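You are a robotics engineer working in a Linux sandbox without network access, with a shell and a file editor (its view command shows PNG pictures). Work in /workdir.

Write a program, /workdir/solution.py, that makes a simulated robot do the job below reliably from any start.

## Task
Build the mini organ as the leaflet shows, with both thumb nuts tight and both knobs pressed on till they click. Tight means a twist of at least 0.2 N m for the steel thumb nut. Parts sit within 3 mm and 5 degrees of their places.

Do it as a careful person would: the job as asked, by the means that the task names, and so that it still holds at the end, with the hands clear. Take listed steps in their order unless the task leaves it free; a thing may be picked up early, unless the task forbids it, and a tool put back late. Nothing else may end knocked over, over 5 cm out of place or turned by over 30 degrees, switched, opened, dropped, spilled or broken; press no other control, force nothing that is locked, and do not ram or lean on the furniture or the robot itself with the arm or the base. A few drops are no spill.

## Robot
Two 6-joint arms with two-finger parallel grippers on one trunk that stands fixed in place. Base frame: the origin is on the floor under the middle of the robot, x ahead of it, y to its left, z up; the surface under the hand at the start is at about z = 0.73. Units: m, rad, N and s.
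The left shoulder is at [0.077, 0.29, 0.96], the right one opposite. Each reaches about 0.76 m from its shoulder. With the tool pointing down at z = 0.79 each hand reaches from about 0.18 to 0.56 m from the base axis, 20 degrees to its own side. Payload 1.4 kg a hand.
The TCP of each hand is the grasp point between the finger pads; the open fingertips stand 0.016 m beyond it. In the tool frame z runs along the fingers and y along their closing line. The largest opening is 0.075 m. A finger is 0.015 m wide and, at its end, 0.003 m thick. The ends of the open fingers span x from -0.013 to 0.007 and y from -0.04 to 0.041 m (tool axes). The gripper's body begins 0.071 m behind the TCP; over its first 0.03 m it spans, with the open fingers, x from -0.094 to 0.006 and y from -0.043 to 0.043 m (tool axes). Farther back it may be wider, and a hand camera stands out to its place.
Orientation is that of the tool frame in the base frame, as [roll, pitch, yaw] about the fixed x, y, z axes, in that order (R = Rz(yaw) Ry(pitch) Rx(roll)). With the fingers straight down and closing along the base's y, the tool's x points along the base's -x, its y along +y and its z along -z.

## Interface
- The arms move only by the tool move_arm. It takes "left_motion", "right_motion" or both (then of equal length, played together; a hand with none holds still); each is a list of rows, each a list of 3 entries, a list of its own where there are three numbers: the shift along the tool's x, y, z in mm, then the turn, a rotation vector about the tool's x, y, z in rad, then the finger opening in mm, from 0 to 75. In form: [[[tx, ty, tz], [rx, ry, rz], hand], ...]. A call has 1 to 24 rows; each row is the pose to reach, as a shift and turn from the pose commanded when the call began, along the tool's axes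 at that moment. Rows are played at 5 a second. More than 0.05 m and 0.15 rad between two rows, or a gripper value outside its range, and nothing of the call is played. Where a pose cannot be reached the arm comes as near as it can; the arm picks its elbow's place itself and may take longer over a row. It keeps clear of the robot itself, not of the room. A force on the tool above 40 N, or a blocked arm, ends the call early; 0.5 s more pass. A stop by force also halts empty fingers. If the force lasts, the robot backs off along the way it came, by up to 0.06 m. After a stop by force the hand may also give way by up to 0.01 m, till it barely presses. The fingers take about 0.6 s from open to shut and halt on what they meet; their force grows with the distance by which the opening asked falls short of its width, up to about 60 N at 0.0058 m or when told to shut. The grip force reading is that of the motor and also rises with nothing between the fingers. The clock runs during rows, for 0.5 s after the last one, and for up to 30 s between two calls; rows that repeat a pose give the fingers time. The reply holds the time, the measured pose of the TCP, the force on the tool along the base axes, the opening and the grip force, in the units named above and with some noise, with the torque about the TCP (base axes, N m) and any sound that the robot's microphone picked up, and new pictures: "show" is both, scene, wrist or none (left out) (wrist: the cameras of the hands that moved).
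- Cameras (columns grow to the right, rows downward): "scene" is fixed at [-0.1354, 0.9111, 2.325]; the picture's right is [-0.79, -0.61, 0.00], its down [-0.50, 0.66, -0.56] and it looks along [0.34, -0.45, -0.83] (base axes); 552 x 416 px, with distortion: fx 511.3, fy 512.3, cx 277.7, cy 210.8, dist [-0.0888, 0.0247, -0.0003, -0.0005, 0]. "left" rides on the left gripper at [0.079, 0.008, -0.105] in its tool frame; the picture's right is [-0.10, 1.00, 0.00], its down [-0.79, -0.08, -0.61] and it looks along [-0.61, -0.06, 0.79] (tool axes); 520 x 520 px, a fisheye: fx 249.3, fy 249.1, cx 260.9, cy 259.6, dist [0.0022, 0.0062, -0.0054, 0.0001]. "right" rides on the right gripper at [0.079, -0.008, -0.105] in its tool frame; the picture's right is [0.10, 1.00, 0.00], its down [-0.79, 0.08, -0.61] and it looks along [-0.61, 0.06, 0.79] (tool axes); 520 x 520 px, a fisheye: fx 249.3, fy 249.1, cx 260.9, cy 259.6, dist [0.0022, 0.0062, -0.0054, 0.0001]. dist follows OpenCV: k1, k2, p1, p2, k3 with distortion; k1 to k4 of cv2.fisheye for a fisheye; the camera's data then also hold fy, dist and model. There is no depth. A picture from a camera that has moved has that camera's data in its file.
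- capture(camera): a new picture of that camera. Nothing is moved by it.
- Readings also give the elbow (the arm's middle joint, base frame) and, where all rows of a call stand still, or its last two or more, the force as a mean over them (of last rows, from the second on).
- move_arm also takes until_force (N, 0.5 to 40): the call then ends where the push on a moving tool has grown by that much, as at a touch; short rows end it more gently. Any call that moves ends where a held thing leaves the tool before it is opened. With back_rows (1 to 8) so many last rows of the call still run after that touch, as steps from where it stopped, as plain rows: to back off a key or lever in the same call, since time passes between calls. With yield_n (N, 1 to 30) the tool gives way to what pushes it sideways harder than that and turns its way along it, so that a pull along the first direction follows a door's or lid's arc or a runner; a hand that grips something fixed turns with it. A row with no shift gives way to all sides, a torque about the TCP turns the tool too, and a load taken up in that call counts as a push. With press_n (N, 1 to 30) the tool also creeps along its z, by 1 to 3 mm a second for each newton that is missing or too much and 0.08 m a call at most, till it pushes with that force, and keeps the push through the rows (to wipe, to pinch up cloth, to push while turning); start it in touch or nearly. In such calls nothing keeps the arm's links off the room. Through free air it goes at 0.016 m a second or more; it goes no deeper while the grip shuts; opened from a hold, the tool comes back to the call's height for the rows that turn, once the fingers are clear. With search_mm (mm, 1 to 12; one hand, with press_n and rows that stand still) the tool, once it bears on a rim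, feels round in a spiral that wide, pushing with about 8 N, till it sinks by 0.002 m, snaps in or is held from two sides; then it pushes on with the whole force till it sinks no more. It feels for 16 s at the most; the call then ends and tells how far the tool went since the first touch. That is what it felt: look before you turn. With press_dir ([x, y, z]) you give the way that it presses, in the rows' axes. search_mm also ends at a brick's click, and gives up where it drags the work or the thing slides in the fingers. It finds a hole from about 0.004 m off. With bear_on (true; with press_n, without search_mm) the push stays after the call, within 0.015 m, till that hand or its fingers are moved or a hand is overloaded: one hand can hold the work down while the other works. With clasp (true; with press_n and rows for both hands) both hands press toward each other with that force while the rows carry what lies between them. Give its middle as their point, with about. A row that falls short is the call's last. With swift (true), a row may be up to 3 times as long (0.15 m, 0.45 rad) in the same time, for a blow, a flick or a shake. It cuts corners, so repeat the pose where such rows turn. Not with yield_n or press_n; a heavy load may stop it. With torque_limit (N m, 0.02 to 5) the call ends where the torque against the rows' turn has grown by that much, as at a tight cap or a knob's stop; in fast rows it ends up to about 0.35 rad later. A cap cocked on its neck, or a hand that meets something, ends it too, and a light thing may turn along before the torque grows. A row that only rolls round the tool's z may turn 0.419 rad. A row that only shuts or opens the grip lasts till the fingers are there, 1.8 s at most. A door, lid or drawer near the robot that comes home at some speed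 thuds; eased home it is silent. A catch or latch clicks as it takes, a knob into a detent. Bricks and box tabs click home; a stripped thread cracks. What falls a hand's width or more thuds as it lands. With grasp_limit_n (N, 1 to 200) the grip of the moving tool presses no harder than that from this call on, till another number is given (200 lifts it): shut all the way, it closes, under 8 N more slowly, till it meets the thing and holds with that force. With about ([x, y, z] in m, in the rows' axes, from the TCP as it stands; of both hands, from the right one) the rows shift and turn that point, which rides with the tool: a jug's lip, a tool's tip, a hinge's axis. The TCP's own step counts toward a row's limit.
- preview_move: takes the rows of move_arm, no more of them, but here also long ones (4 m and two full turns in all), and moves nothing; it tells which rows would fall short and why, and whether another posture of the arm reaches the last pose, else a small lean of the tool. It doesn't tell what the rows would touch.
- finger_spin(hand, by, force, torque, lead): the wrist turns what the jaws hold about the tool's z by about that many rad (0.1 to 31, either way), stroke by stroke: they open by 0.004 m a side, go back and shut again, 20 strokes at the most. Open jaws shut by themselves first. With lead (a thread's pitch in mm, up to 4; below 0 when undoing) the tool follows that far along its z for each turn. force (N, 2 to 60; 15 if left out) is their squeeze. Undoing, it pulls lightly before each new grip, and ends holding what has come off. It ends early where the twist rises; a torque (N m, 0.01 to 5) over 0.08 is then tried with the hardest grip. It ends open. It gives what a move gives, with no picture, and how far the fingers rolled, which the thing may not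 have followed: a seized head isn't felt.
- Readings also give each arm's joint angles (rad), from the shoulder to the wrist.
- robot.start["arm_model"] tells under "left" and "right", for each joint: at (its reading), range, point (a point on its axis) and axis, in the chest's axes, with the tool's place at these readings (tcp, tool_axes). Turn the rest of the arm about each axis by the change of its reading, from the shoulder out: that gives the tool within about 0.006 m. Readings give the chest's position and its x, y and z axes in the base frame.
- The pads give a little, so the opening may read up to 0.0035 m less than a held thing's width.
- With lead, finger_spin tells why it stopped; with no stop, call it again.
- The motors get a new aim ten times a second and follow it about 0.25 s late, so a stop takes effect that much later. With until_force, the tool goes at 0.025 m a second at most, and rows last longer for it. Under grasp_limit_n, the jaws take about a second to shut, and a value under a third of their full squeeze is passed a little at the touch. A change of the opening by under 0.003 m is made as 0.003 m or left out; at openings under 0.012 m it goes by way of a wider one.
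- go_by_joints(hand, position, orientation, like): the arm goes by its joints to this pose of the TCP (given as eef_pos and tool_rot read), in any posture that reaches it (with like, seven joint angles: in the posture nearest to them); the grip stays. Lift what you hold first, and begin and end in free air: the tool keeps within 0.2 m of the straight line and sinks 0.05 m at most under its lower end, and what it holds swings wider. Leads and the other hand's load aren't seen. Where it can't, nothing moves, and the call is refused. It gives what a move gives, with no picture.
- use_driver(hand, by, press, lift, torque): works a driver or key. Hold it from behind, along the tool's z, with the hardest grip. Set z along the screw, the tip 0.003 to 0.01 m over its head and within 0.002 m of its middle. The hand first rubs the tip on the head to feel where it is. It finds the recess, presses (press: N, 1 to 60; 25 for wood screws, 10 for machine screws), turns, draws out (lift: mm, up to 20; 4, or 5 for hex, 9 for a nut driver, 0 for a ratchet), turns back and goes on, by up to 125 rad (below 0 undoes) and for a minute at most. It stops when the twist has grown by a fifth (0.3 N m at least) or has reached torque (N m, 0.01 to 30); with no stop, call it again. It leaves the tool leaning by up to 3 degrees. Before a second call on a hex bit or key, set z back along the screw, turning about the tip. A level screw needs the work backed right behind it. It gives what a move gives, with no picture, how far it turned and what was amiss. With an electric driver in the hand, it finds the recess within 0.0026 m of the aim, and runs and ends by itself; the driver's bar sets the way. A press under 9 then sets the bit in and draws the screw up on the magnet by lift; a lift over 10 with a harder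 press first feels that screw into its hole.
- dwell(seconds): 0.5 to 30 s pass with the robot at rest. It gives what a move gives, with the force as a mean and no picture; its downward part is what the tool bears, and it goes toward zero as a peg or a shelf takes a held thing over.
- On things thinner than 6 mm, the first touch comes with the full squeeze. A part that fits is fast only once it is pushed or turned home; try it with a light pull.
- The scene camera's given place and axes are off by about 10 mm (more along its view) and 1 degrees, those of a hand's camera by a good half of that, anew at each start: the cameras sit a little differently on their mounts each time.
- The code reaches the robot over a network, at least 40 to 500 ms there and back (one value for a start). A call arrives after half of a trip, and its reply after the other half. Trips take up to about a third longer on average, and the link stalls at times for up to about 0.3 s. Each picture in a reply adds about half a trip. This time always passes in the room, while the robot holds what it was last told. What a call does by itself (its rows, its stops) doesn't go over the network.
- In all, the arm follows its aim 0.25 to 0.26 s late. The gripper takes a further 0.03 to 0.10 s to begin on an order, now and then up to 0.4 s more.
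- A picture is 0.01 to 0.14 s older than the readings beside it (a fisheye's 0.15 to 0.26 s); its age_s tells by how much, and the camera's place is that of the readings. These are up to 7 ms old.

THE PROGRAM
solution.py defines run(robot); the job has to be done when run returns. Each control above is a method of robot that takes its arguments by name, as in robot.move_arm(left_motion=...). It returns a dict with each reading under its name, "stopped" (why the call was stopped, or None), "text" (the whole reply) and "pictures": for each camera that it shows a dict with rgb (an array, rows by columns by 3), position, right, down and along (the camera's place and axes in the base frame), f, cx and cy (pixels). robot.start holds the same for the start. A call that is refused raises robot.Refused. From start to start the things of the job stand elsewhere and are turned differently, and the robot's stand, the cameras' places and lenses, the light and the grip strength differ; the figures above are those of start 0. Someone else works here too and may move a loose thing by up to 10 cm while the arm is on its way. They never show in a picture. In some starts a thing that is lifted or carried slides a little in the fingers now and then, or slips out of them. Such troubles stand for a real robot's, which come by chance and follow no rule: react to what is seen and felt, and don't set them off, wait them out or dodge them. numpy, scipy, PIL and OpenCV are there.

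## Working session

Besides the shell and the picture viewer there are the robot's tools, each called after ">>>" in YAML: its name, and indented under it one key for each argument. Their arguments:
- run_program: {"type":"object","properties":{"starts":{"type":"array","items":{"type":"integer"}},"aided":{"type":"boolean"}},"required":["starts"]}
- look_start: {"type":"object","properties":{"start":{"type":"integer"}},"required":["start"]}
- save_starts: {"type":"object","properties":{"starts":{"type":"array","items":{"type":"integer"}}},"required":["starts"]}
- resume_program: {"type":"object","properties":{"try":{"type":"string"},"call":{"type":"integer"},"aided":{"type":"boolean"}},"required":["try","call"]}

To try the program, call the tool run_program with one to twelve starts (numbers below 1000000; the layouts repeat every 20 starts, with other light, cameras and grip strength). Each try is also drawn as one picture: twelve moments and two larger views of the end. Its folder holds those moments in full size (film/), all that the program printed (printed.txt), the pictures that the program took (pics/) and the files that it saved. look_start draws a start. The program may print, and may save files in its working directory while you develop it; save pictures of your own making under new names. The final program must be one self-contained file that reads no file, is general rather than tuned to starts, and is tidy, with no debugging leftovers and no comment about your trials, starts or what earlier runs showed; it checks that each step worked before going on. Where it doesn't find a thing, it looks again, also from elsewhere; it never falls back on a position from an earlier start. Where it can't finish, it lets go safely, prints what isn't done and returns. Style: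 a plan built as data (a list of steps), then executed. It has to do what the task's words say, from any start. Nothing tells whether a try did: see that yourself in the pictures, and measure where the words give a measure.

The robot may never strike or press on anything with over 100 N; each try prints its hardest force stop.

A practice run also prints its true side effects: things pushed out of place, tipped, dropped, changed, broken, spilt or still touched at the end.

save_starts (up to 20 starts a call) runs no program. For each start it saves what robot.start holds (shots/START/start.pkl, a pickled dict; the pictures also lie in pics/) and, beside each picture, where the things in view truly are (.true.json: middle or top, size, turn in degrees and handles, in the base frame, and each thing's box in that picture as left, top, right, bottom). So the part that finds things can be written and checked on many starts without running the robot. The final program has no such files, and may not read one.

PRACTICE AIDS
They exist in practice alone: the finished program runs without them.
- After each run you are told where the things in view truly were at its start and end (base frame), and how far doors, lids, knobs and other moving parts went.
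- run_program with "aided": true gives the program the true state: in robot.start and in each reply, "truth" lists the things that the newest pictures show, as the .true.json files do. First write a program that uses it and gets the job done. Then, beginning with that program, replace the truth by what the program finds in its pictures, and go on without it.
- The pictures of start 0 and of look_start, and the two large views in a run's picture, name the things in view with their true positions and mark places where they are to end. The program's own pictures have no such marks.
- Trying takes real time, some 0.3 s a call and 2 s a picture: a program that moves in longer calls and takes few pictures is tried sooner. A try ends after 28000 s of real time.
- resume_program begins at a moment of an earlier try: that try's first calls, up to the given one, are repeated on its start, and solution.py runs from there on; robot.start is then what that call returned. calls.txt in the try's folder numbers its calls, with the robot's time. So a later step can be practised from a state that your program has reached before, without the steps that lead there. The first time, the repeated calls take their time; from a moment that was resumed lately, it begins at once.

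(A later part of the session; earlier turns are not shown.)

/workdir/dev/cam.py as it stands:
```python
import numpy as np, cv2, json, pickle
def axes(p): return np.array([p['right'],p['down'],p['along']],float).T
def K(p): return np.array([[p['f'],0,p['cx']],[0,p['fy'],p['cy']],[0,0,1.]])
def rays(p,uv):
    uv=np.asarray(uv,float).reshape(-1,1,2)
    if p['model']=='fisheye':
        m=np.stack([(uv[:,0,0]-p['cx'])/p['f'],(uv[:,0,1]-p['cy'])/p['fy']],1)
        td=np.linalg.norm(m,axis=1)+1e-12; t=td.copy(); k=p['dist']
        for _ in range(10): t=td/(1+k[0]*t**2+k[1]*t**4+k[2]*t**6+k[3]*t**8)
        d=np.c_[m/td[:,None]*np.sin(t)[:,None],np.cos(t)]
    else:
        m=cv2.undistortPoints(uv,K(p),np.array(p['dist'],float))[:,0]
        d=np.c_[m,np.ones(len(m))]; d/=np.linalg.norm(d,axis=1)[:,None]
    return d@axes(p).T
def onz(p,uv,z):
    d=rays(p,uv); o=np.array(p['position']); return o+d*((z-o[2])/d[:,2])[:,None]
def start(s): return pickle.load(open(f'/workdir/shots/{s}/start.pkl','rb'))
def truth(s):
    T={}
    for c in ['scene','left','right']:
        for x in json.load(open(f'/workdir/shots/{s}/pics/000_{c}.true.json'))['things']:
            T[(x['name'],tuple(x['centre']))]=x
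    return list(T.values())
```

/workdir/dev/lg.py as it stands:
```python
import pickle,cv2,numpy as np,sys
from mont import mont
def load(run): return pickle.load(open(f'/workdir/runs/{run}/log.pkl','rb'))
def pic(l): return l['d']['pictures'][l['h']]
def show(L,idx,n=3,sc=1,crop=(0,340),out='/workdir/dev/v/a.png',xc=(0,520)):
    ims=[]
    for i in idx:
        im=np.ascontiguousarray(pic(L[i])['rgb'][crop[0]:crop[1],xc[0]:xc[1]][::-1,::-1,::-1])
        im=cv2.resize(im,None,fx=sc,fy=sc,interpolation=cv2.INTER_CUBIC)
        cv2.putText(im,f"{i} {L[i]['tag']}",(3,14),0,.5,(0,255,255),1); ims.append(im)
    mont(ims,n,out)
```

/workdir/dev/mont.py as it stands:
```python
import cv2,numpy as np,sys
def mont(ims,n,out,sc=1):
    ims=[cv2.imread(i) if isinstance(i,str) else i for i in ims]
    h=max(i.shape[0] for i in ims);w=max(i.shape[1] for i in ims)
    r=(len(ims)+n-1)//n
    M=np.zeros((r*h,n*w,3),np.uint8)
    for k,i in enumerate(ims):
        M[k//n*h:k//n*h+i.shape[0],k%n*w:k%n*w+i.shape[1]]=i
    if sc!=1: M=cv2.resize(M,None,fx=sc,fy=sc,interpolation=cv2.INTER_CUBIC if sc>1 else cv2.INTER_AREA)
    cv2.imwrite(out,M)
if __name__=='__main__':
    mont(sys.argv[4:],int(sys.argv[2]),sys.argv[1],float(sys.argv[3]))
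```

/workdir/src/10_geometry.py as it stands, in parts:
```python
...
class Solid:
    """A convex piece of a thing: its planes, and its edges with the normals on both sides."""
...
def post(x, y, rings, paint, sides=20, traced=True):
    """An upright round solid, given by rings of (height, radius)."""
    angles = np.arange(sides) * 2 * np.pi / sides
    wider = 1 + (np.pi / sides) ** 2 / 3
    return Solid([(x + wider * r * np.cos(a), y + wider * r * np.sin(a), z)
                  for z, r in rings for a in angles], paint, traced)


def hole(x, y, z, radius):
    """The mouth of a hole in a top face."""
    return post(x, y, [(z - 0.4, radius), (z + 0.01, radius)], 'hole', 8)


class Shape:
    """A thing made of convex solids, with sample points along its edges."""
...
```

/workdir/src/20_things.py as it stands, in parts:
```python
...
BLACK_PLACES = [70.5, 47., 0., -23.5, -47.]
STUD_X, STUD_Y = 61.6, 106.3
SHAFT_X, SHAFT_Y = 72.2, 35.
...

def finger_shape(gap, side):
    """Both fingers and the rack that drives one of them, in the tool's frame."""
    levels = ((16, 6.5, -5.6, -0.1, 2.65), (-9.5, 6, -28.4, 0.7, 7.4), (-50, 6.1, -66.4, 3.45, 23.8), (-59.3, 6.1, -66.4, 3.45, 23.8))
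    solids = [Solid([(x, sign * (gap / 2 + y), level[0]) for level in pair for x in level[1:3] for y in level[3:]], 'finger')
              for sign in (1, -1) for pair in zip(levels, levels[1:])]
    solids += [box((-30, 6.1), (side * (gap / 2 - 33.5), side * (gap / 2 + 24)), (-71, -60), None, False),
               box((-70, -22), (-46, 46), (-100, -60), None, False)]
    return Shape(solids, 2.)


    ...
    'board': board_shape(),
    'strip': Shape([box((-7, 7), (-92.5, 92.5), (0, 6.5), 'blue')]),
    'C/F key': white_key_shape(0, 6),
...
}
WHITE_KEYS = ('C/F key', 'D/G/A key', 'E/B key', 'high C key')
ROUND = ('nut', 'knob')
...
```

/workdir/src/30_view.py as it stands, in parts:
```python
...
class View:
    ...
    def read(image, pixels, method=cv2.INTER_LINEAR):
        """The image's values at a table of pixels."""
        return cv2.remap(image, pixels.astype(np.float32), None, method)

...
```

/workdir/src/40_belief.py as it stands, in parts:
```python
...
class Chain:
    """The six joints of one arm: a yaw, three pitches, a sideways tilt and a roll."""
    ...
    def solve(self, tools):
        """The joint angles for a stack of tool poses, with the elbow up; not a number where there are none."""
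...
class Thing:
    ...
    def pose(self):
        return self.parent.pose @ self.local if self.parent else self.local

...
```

View /workdir/dev/v/a.png

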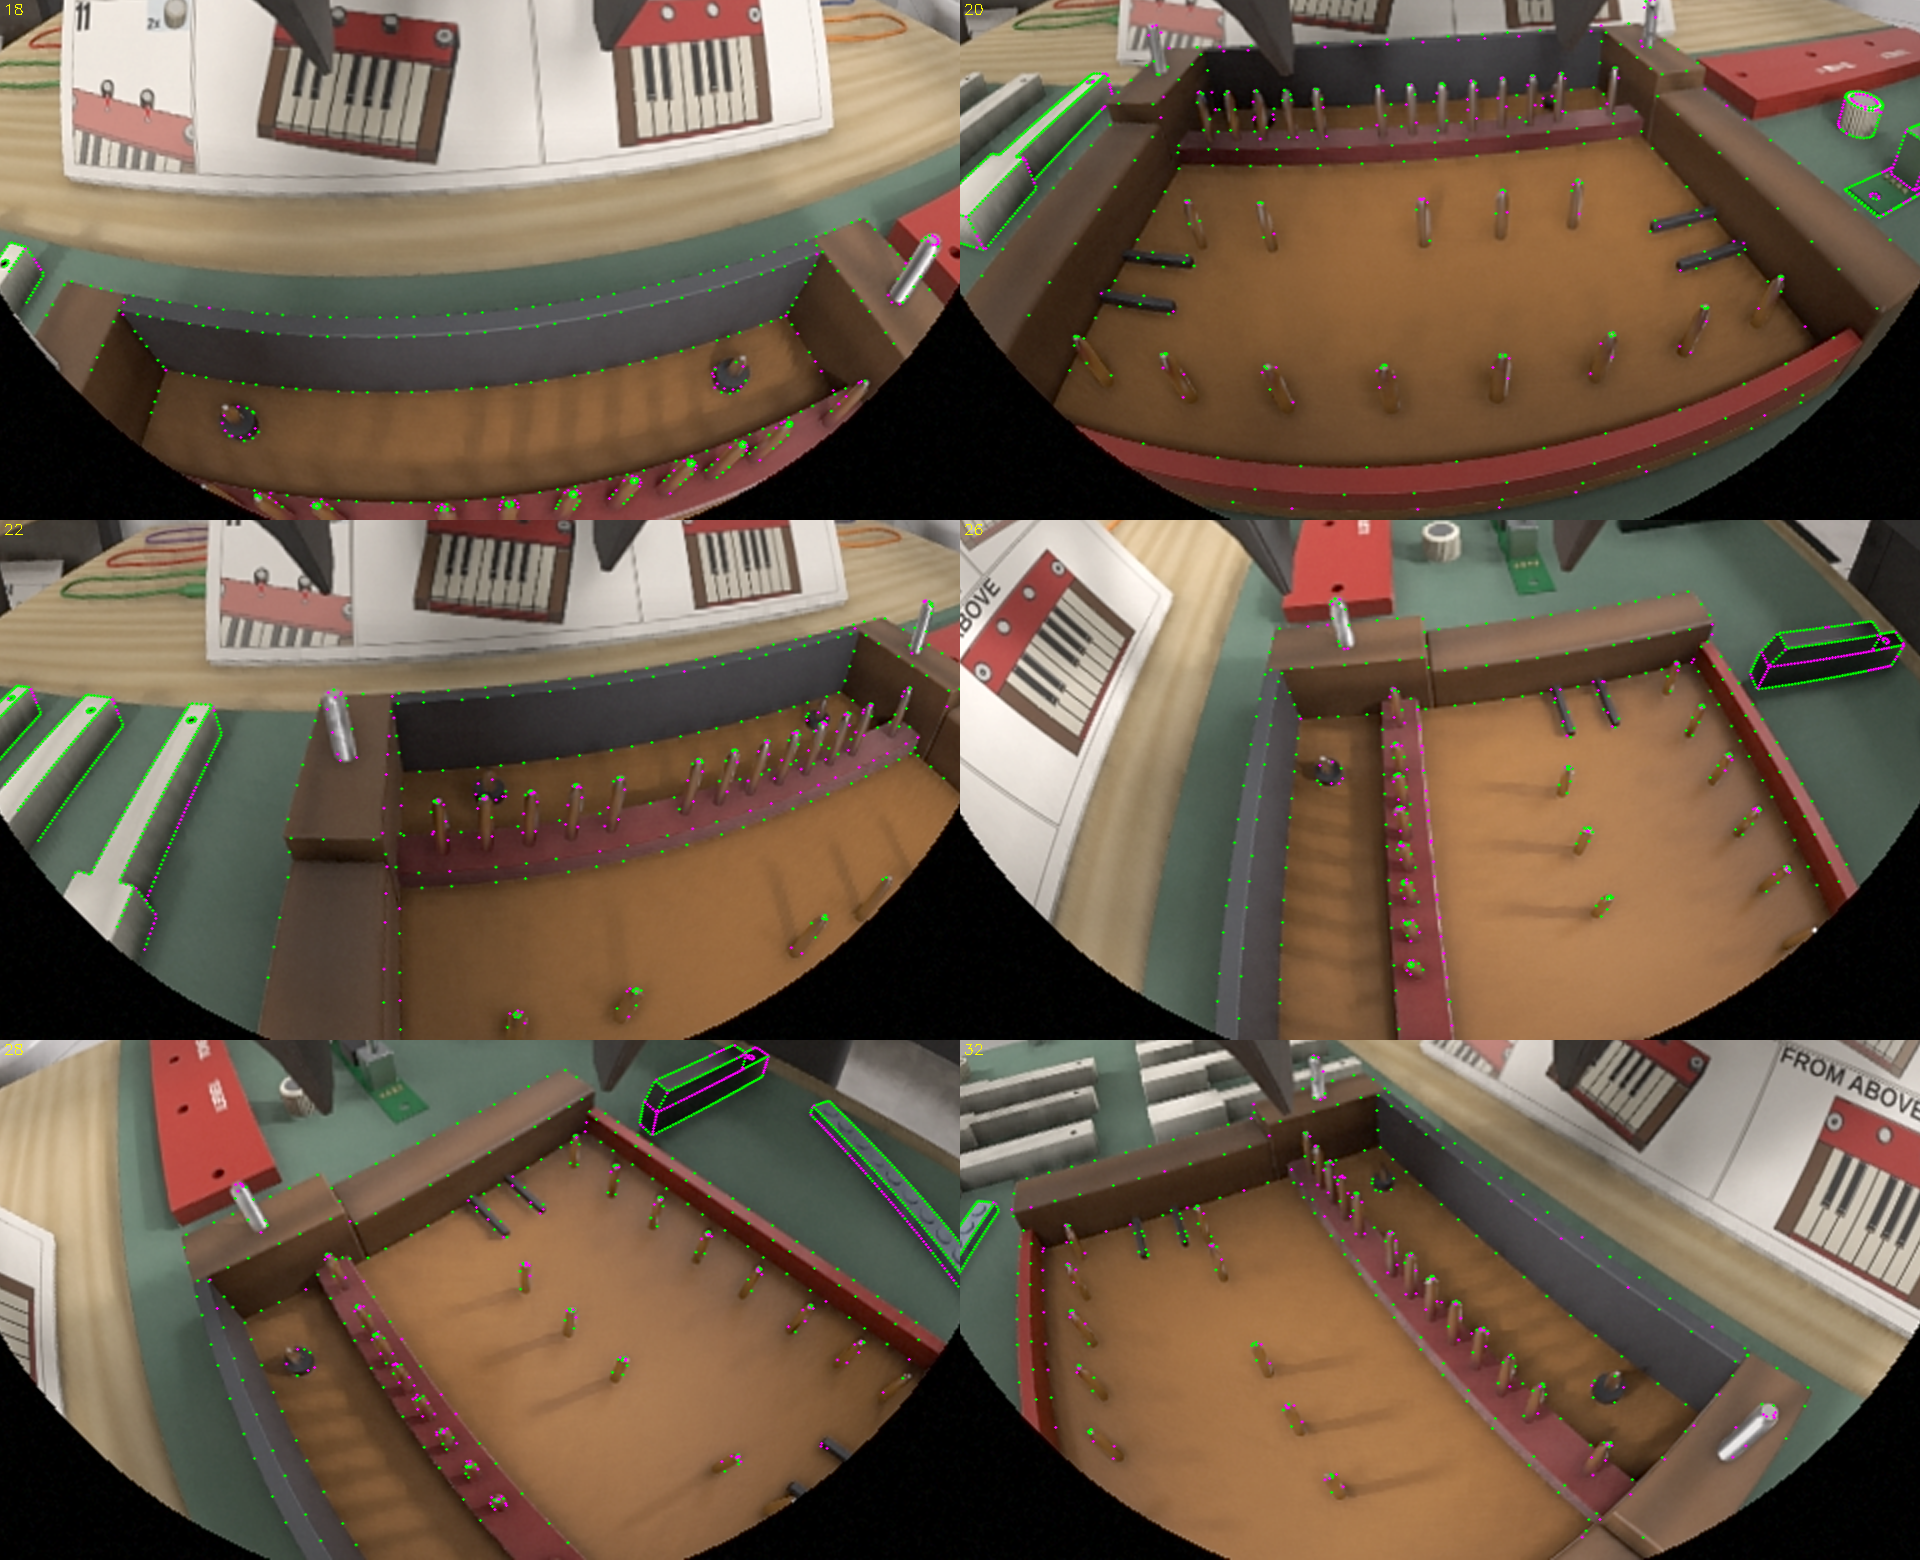

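```bash
cd /workdir && python - <<'E'
p='/workdir/src/20_things.py';s=open(p).read()
a=s.index("STUD_X, STUD_Y");b=s.index("def finger_shape")
s=s[:a]+'''STUD_X, STUD_Y = 61.2, 106.
SHAFT_X, SHAFT_Y = 72., 35.


def case_shape():
    across = (-94.5, 94.5)
    solids = [box((-92, 92), across, (4.5, 12), 'orange'), box((37, 51), across, (12, 20), 'felt'),
              box((-92, -86), across, (12, 24), 'red'), box((86, 92), across, (12, 42.6), None),
              box((-70, 70), (-90, 90), (0, 4.5), None, False)]
    for side in (1, -1):
        cheek = (side * 94.5, side * 117.7)
        solids += [box((31, 92), cheek, (4.5, 42.8), 'brown'), box((-91.8, 31), cheek, (4.5, 34.5), 'brown'),
                   post(STUD_X, side * STUD_Y, [(42.8, 2.8), (62, 2.8)], None, 8),
                   post(SHAFT_X, side * 66, [(12, 5), (15, 5)], None, 8)]
        solids += [box((x - 1.5, x + 1.5), (side * 70.4, side * 94.5), (12, 15), None) for x in (-38.3, -19.7)]
    return Shape(solids, 4.)


def white_key_shape(left, right):
    """The key's tail is cut back by so much on the left and on the right."""
    return Shape([box((-70, -25.2), (-11.15, 11.15), (0, 16), 'white'),
                  box((-25.2, 70), (right - 11.15, 11.15 - left), (0, 16), 'white'), hole(58.1, 0, 16, 2.05)])


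def black_key_shape():
    cap = [(x, y, z) for x, z in ((-46.5, 16), (20.5, 16), (-41.1, 26.8), (20.5, 26.8)) for y in (5.1, -5.1)]
    return Shape([box((-46.5, 46.5), (-5.1, 5.1), (0, 16), 'black'), Solid(cap, 'black'), hole(34.7, 0, 16, 2)], 2.)


def board_shape():
    solids = [box((-11, 11), (-75, 75), (0, 1.3), 'green'), box((-6.8, 6.8), (-11.9, 11.9), (1.3, 14), 'black')]
    for y in (SHAFT_Y, -SHAFT_Y):
        solids += [box((-8, 8), (y - 8, y + 8), (1.3, 23), None), post(0, y, [(23, 2.9), (49.5, 2.9)], None, 8)]
    return Shape(solids)


def cover_shape():
    holes = [hole(x, side * y, 12, radius) for x, y, radius in ((0, STUD_Y, 3.3), (11, SHAFT_Y, 4.1)) for side in (1, -1)]
    return Shape([box((-29.2, 29.3), (-117.8, 117.8), (0, 12), 'red')] + holes, 4.)


def nut_shape():
    """Only its top is traced, since its flanks mirror whatever lies around."""
    return Shape([post(0, 0, [(0, 6), (3, 6)], None, 8, False), post(0, 0, [(3, 12), (13.95, 12)], None, 16, False),
                  post(0, 0, [(13.95, 12.1), (14, 12.1)], 'steel', 32), hole(0, 0, 14, 3.05)])


'''+s[b:]
a=s.index("    'strip': Shape(");b=s.index("WHITE_KEYS")
s=s[:a]+'''    'strip': Shape([box((-6.9, 6.9), (-92.5, 92.5), (0, 6), 'blue')]),
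    'C/F key': white_key_shape(0, 5.7),
    'D/G/A key': white_key_shape(5.7, 5.7),
    'E/B key': white_key_shape(5.7, 0),
    'high C key': white_key_shape(0, 0),
    'black key': black_key_shape(),
    'cover': cover_shape(),
    'nut': nut_shape(),
    'knob': Shape([post(0, 0, [(0, 10.75), (15.8, 10.75)], 'white', 32), post(0, 0, [(15.4, 7.7), (15.81, 7.7)], 'steel')]),
}
'''+s[b:]
open(p,'w').write(s)
E
cd dev && python - <<'E'
from core import *
np.set_printoptions(precision=1,suppress=True,linewidth=200,floatmode='fixed')
for run,s,n in(('005_start11',11,70),('005_start4',4,29),('006_start18',18,12)):
  L=load(run);st=cam.start(s);C={h:Chain(st,h) for h in('left','right')};prev={h:C[h].home for h in C}
  print(run,len(L))
  for i,l in enumerate(L[:n]):
    h=l['h'];d=l['d']
    if h+'_eef_pos' not in d or 'p' not in l: continue
    rd=pose(np.array(d[h+'_eef_pos'])*1000,Rotation.from_euler('xyz',d[h+'_tool_rot']).as_matrix())
    qc,qr=C[h].solve([pose(l['p']*1000,l['R']),rd]);qj=np.array(d[h+'_joint angles'])[Chain.USED]
    print(i,h[0],l['tag'][:6],'dq',((qr-prev[h])*1000).round().astype(int),'lag',(qc-qr)*1000,'F',d[h+'_contact_force'], (qr-qj)*1000 if i<2 else '');prev[h]=qr
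E
```

```text
005_start11 94
0 r park dq [-771 -268  518 -253    7 -772] lag [ 2.4  4.9  1.5 -2.4 -6.6  0.8] F [0.4, -0.5, 0.6] [ 1.0  0.0 -1.2 -0.3 -0.7  0.1]
1 l dyn dq [ 209  649 -364 -304    5  205] lag [ 1.4  7.3 -7.1  1.0 -2.2  5.0] F [1.6, -0.8, -0.3] [-1.0 -2.8  2.8 -1.6 -0.9 -1.2]
2 l dwell dq [ 0  2 -2  2 -1  0] lag [ 1.6  5.6 -4.9 -1.3 -1.5  5.2] F [-1.7, 0.8, 0.4] 
3 l dwell dq [0 0 0 0 0 0] lag [ 1.6  5.5 -5.2 -1.0 -1.5  5.2] F [-1.3, 0.9, -0.2] 
4 l dyn dq [ -49  350 -578  227    0  -44] lag [ 0.3  5.9  1.5 -8.0 -1.5 -1.3] F [-7.1, 1.7, -0.1] 
5 l dwell dq [ 1 -3  9 -7  0  1] lag [-0.3  8.5 -7.7 -1.3 -1.5 -1.9] F [0.5, 0.2, 0.2] 
7 l dwell dq [0 0 0 0 0 0] lag [-0.3  8.4 -8.1 -0.9 -1.5 -1.9] F [-0.5, 0.6, 0.4] 
8 l dwell dq [0 0 1 0 0 0] lag [-0.1  8.7 -8.7 -0.6 -1.5 -1.7] F [-0.2, 0.4, 0.7] 
10 l dyn dq [  42 -292  580 -269    0   41] lag [  3.5  -7.9 -10.2  -0.9  -1.4   3.2] F [1.3, -0.2, -0.2] 
11 l dwell dq [ 0  1  2  0 -1 -2] lag [  4.0  -8.9 -12.5  -1.3   0.1   5.6] F [-1.7, 0.9, -0.8] 
13 l dwell dq [ 0  0 -1  1  0  0] lag [  3.8  -9.3 -11.4  -2.0   0.1   5.5] F [-1.9, 1.1, -1.8] 
14 l dwell dq [ 0 -1 -1 -1  1  0] lag [  3.5  -8.8 -10.6  -1.4  -0.6   5.2] F [-2.1, 1.8, -1.0] 
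16 l dyn dq [ -40  293 -586  269    1  -37] lag [-2.1  7.1 -2.8 -0.7 -1.8 -3.6] F [0.1, 0.2, 1.2] 
17 l dwell dq [ 0  0 -1  1  0  0] lag [-1.8  6.6 -1.4 -1.6 -1.8 -3.4] F [0.5, -0.9, 0.8] 
19 l dwell dq [0 0 0 0 0 0] lag [-1.8  6.6 -1.8 -1.2 -1.8 -3.4] F [0.9, 1.2, 0.1] 
20 l dwell dq [ 0  0  1 -1  0  0] lag [-1.6  6.9 -2.8 -0.5 -1.8 -3.2] F [0.5, -0.3, 0.7] 
22 l dyn dq [  42 -295  572 -265   -1   40] lag [ 2.2 -6.6  3.6 -4.8 -0.6  2.8] F [4.6, -1.7, -0.3] 
23 l dwell dq [ 0  0  2 -1  0  0] lag [ 2.3 -6.5  2.1 -3.4 -0.6  2.9] F [2.3, -0.3, 0.0] 
25 l dwell dq [0 0 0 0 0 0] lag [ 2.3 -6.3  2.2 -3.7 -0.6  2.9] F [1.9, -0.1, -0.5] 
26 l dwell dq [0 0 0 0 0 0] lag [ 2.1 -6.1  1.8 -3.6 -0.6  2.7] F [1.7, 0.2, -0.3] 
28 l dyn dq [-735 -535  858 -328   12 -733] lag [ -1.5  -6.1  -0.0   3.0 -12.3  -3.1] F [0.7, 0.0, 1.2] 
29 l dwell dq [1 0 0 0 0 1] lag [ -2.2  -5.9  -0.3   3.1 -12.3  -3.7] F [1.5, -0.4, -0.2] 
31 l dwell dq [0 0 0 0 0 0] lag [ -2.2  -5.9  -0.3   3.1 -12.3  -3.7] F [0.8, -0.2, 0.7] 
32 l dwell dq [0 0 0 0 0 0] lag [ -2.0  -5.6  -0.7   3.2 -12.3  -3.6] F [1.5, 0.1, 0.2] 
34 l dyn dq [ 733  526 -855  324  -12  731] lag [ 3.6  3.6 -2.0  0.4 -0.4  4.0] F [-2.1, -0.2, -0.1] 
35 l dwell dq [ 0  0 -1  1  0  0] lag [ 3.7  3.3 -1.1 -0.2 -0.4  4.1] F [-1.5, 0.9, 0.4] 
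37 l dwell dq [0 0 0 0 0 0] lag [ 3.7  3.3 -1.1 -0.2 -0.4  4.1] F [0.0, 0.9, -0.7] 
38 l dwell dq [ 0  0  1 -1  0  0] lag [ 3.4  3.8 -1.7  0.8 -0.8  3.8] F [0.1, 0.5, 0.1] 
40 l step0 dq [ 0  5 -5  2  0  0] lag [ 2.6  3.0 -3.4  2.4 -0.4  3.0] F [-1.2, 0.6, -0.1] 
41 l step0 dq [ 0  2 -6  5  0  0] lag [ 1.4  5.3 -4.2  0.9 -0.4  1.8] F [-6.5, 1.8, 0.0] 
42 l step0 dq [ 0  5 -9  5  0  0] lag [ 0.6  4.5 -1.9 -0.5 -0.4  1.0] F [-2.4, 1.1, -0.2] 
43 l step0 dq [ -1   8 -13   5   0  -1] lag [ 0.9  0.6  3.8 -2.4 -0.4  1.3] F [-3.1, 1.7, 0.4] 
44 l step0 dq [ 0  2 -3 -1 -1  0] lag [ 0.3  2.3 -0.8  1.8  0.3  0.7] F [-1.8, 0.8, 0.1] 
45 l step0 dq [-2  2 -6  4  0  0] lag [ 1.1  4.7 -2.3  0.9  0.3 -0.5] F [-1.2, 0.2, 0.5] 
46 l step0 dq [  0   7 -11   4   0   0] lag [ 0.4  1.9  1.5 -0.1  0.3 -1.2] F [-2.2, 0.9, -0.5] 
47 l step0 dq [ 0  0 -1  1  0  0] lag [-0.5  5.5 -4.6  2.4  0.3 -2.1] F [-1.6, 0.7, -0.8] 
49 l step0 dq [0 0 0 0 0 0] lag [ 0.3  1.5  2.8 -0.9  0.3 -1.3] F [-0.5, 0.5, 0.1] 
50 l step0 dq [ 1 -1  7 -4  1  1] lag [ 0.1 -1.2  3.3 -0.1 -0.4 -1.5] F [0.4, 0.0, 0.8] 
51 l step0 dq [ 1  0  6  0  0 -1] lag [ 0.1 -5.4  4.8 -3.8  0.1  0.5] F [1.5, 0.6, 0.0] 
52 l step0 dq [ 0 -1  6 -2  1  0] lag [ 0.6 -8.3  5.8 -5.4 -0.6  1.2] F [1.3, 0.4, 0.6] 
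53 l step0 dq [ 1 -7 14 -7  0  1] lag [ 0.1 -5.3 -0.9 -1.7 -0.6  0.7] F [1.6, 0.0, -0.6] 
54 l step0 dq [ 0 -3  5 -2  0  0] lag [ 1.3 -6.1  1.0 -2.8 -0.6  1.9] F [2.3, -0.5, -1.0] 
55 l step0 dq [ 0  0  2  0 -1  0] lag [ 2.1 -9.7  6.3 -6.3  0.2  2.7] F [2.2, -0.1, -0.3] 
56 l step0 dq [ 0 -6 10 -5  1  0] lag [ 3.0 -7.3  3.6 -4.1 -0.6  3.6] F [1.4, -0.7, -0.5] 
58 l step1 dq [-1 -1  2  1 -1 -1] lag [ 2.5 -7.6  4.0 -6.2  0.1  3.1] F [1.5, -1.1, 0.6] 
59 l step1 dq [0 0 0 0 0 0] lag [ 0.9 -9.2  7.1 -7.5  0.1  1.5] F [1.9, -0.4, 0.6] 
60 l step1 dq [-1 -1  2 -1  0  1] lag [ 0.1 -9.9  8.2 -8.0  0.1 -1.5] F [1.9, -0.6, -0.4] 
61 l step1 dq [ 0 -6 11 -5  0  0] lag [-1.5 -5.8  0.5 -4.4  0.1 -3.1] F [1.5, -1.3, 0.3] 
62 l step1 dq [-2 -1  2 -1  0 -2] lag [-1.7 -6.5  1.3 -4.5  0.1 -3.2] F [0.5, -0.9, -0.8] 
63 l step1 dq [-2 -2  4 -2  0 -2] lag [-1.8 -5.7 -0.1 -3.8  0.1 -3.4] F [1.5, -0.7, 0.2] 
64 l step1 dq [-2  0  0 -1  0 -2] lag [-1.5 -7.5  2.3 -4.4  0.1 -3.1] F [0.1, 0.2, -0.3] 
65 l step1 dq [0 0 1 0 0 0] lag [-3.6 -8.7  4.4 -5.4  0.1 -5.2] F [0.6, -0.9, -0.6] 
67 l step1 dq [0 0 0 0 0 0] lag [-1.6 -7.1  1.6 -4.1  0.1 -3.1] F [0.5, -1.1, -0.2] 
68 l step1 dq [ 1  0  1 -1  0 -1] lag [-0.8 -5.4 -2.3 -2.0  0.1 -0.2] F [-1.8, 1.0, -0.2] 
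69 l step1 dq [ 2 -1 -1 -1  1  3] lag [-0.3 -2.5 -3.8  0.4 -1.4 -0.9] F [-0.7, -0.1, -0.4] 
005_start4 30
0 l rand dq [ 195  440 -206 -284   35 1093] lag [ 4.7  0.4  6.0 -7.2  3.6  7.8] F [-1.4, 0.2, 0.3] [-1.1 -0.8  0.3 -0.3  1.2 -0.4]
1 l rand dq [ 215   43 -117  206  -34 -892] lag [ 4.4 -1.5 -2.9  0.0  0.7  1.4] F [-1.5, -0.3, -0.2] [-0.3  2.3 -1.5 -0.1  0.3  0.1]
2 l rand dq [ 191  269 -474   70   32  848] lag [ 0.1  2.4  7.2 -6.4 -0.0  5.0] F [-0.8, 0.2, -0.7] 
3 l rand dq [ 302   67 -171  133  367  843] lag [ 4.5  4.7 -0.7  1.5  4.6  1.5] F [-0.8, -0.2, -0.2] 
4 l rand dq [ 121 -110  168 -137 -202 -452] lag [  4.1  -0.2 -12.0   7.3  -5.4  -1.9] F [-0.1, 0.6, -0.2] 
5 l rand dq [ -695  -346   563  -281  -516 -2105] lag [-2.6  5.4 -6.5  2.7 -2.6 -3.3] F [-1.0, 0.1, 0.5] 
6 l rand dq [349 -55  31  23  11  37] lag [ 4.2 -1.3  0.3 -4.1  3.2  2.0] F [0.2, 0.1, -0.3] 
7 l rand dq [ 546  244 -345  110  600 2089] lag [ 4.4  5.5 -6.4  4.7  7.9  4.8] F [-1.3, 1.9, -0.9] 
8 l rand dq [-108 -216  354 -115   86  125] lag [-2.3 -5.5 -1.4  2.4  1.9 -0.9] F [0.3, -1.1, 0.1] 
9 l rand dq [ -269  -299   294   -72  -411 -1300] lag [ 0.1 -4.6  5.0 -1.7 -1.4 -3.1] F [0.4, -0.3, -0.3] 
10 l rand dq [-154 -305  299  -26  301  932] lag [-1.3 -2.9  3.1  2.1  5.2 -0.6] F [0.4, 0.1, -0.7] 
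11 l rand dq [ -236   280   -22   -74  -324 -1457] lag [ 1.7  6.9 -3.4  1.3 -0.9  0.3] F [-1.4, -0.2, 0.3] 
12 l rand dq [ 616  505 -857  126   42  625] lag [  2.8  11.6 -14.1   5.0   5.1   5.2] F [-1.0, 1.3, 0.2] 
13 l rand dq [-305  -89   77   -2  126  375] lag [-1.9  0.4 -4.4  1.2  6.5  3.9] F [0.2, 0.3, 0.0] 
14 l park dq [-716 -403  497  208 -124 -708] lag [-6.0  2.4  0.2  4.6  0.8 -7.6] F [0.8, -0.9, 0.6] 
15 r rand dq [ 213  316  120 -689 -105 -846] lag [ 3.4  5.2 -2.0 -5.9 -4.2 -8.3] F [-0.5, -0.7, 1.7] 
16 r rand dq [-223 -231  264   81   52   25] lag [-2.0 -6.3  0.9  2.4  0.8  1.9] F [-0.1, 1.1, -0.9] 
17 r rand dq [-592  341 -587  231   34  242] lag [-4.2  6.1 -2.1  2.2  2.6  1.0] F [0.2, 0.0, 1.0] 
18 r rand dq [697  94  32 -31  78 923] lag [ -2.4   6.7 -11.4   7.7  -0.9  -0.2] F [-1.4, -1.3, -0.6] 
19 r rand dq [ -447  -489   433   -58  -334 -1790] lag [-3.4 -0.1 -5.0  2.3 -0.6 -3.8] F [-0.2, 0.3, -0.9] 
20 r rand dq [   1  531 -745  253  150  215] lag [  0.1  12.8 -15.2   9.8   4.3   7.0] F [-1.1, 0.0, -0.9] 
21 r rand dq [ 141 -579 1049 -448  266 1685] lag [ 1.8 -2.6  1.4  1.3  2.2  4.7] F [1.0, -0.4, -0.4] 
22 r rand dq [ 216  619 -937  183  126  -82] lag [ -0.7   6.8 -10.2   8.8  -1.7  -1.1] F [-1.3, -0.7, -0.6] 
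23 r rand dq [ -753  -346   453    64  -434 -2006] lag [ -3.9   7.8 -11.9   9.4  -3.0  -2.9] F [0.3, 0.4, -1.1] 
24 r rand dq [ 702 -243  219 -184  496 2023] lag [ 2.4  1.7  1.3 -3.5  2.5  3.6] F [-0.1, -0.4, -0.8] 
25 r rand dq [-129  716 -978  430 -293 -582] lag [ -3.4  14.0 -18.3   9.5  -5.7  -5.3] F [-1.7, -0.1, -1.0] 
26 r rand dq [   56     3   177   -30    38 -1403] lag [ 1.2 -3.5 -2.7  2.1  0.1 -2.5] F [1.4, -0.1, -0.4] 
27 r rand dq [-695 -488  724 -239 -294 -550] lag [-4.2 -3.4 -2.1  2.8 -5.3 -0.7] F [-0.8, 0.2, -1.0] 
28 r rand dq [ 508  559 -919  364  281  760] lag [  0.1  17.0 -22.4  13.3   1.0   2.8] F [-1.7, -0.1, -0.2] 
006_start18 14
0 r  dq [ -127  -181   336  -677  -321 -1078] lag [-1.9 -5.9  4.8 -2.2 -4.4 -7.6] F [2.0, 0.7, 0.7] [ 1.9 -0.5 -0.7  0.0  1.3  0.7]
1 l  dq [ 845  619 -484 -394   57  834] lag [  1.3   7.9 -11.0   6.9   2.0   5.0] F [-0.8, 0.4, 0.9] [ 0.4 -0.3  0.1 -0.0 -0.3  1.2]
2 r  dq [   8  357 -511  134 -274 -260] lag [ 1.9  6.3 -7.6  7.2 -7.1 -3.2] F [-1.7, -1.3, 0.0] 
3 l  dq [   0  115  142 -260    1    0] lag [  1.0  13.3 -10.2   2.7   1.4   4.9] F [-1.1, 0.9, -0.1] 
4 l  dq [ 2  7 -2 -2 -7 28] lag [ -0.7   6.4  -8.3   4.8   8.9 -23.3] F [-2.1, 0.0, -0.1] 
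5 l  dq [   2  -54  106 -110    6   29] lag [  8.8  -6.2  10.6  57.9   5.4 -40.5] F [4.8, 0.1, -0.4] 
6 l  dq [  8 -60 113 -72  15  28] lag [ 14.0  -9.1  12.7  77.9  -6.2 -55.8] F [5.0, -0.7, -0.4] 
7 l  dq [ 11 -60 109 -50  11  15] lag [ 16.8  -8.0  10.9  80.8 -13.2 -57.3] F [3.1, -0.3, -0.5] 
8 l  dq [ 16 -56 101 -44  11  24] lag [ 15.9  -8.4  10.7  81.5 -20.3 -66.1] F [4.2, 0.2, 0.2] 
9 l  dq [ 12  -1  14  65 -15 -60] lag [ 3.6 -7.0 -3.6 16.4 -5.5 -6.3] F [0.4, -0.4, -0.8] 
10 l  dq [   3 -163 -113  285   -1   -6] lag [ 0.6 -1.1 -9.7  6.4 -4.4 -0.2] F [-1.1, 0.3, -0.8] 
11 l  dq [ -31  322 -549  466  -88  -23] lag [ 1.9  8.6 -6.9  4.1  2.0  3.5] F [-3.5, 0.9, 0.4] 
```

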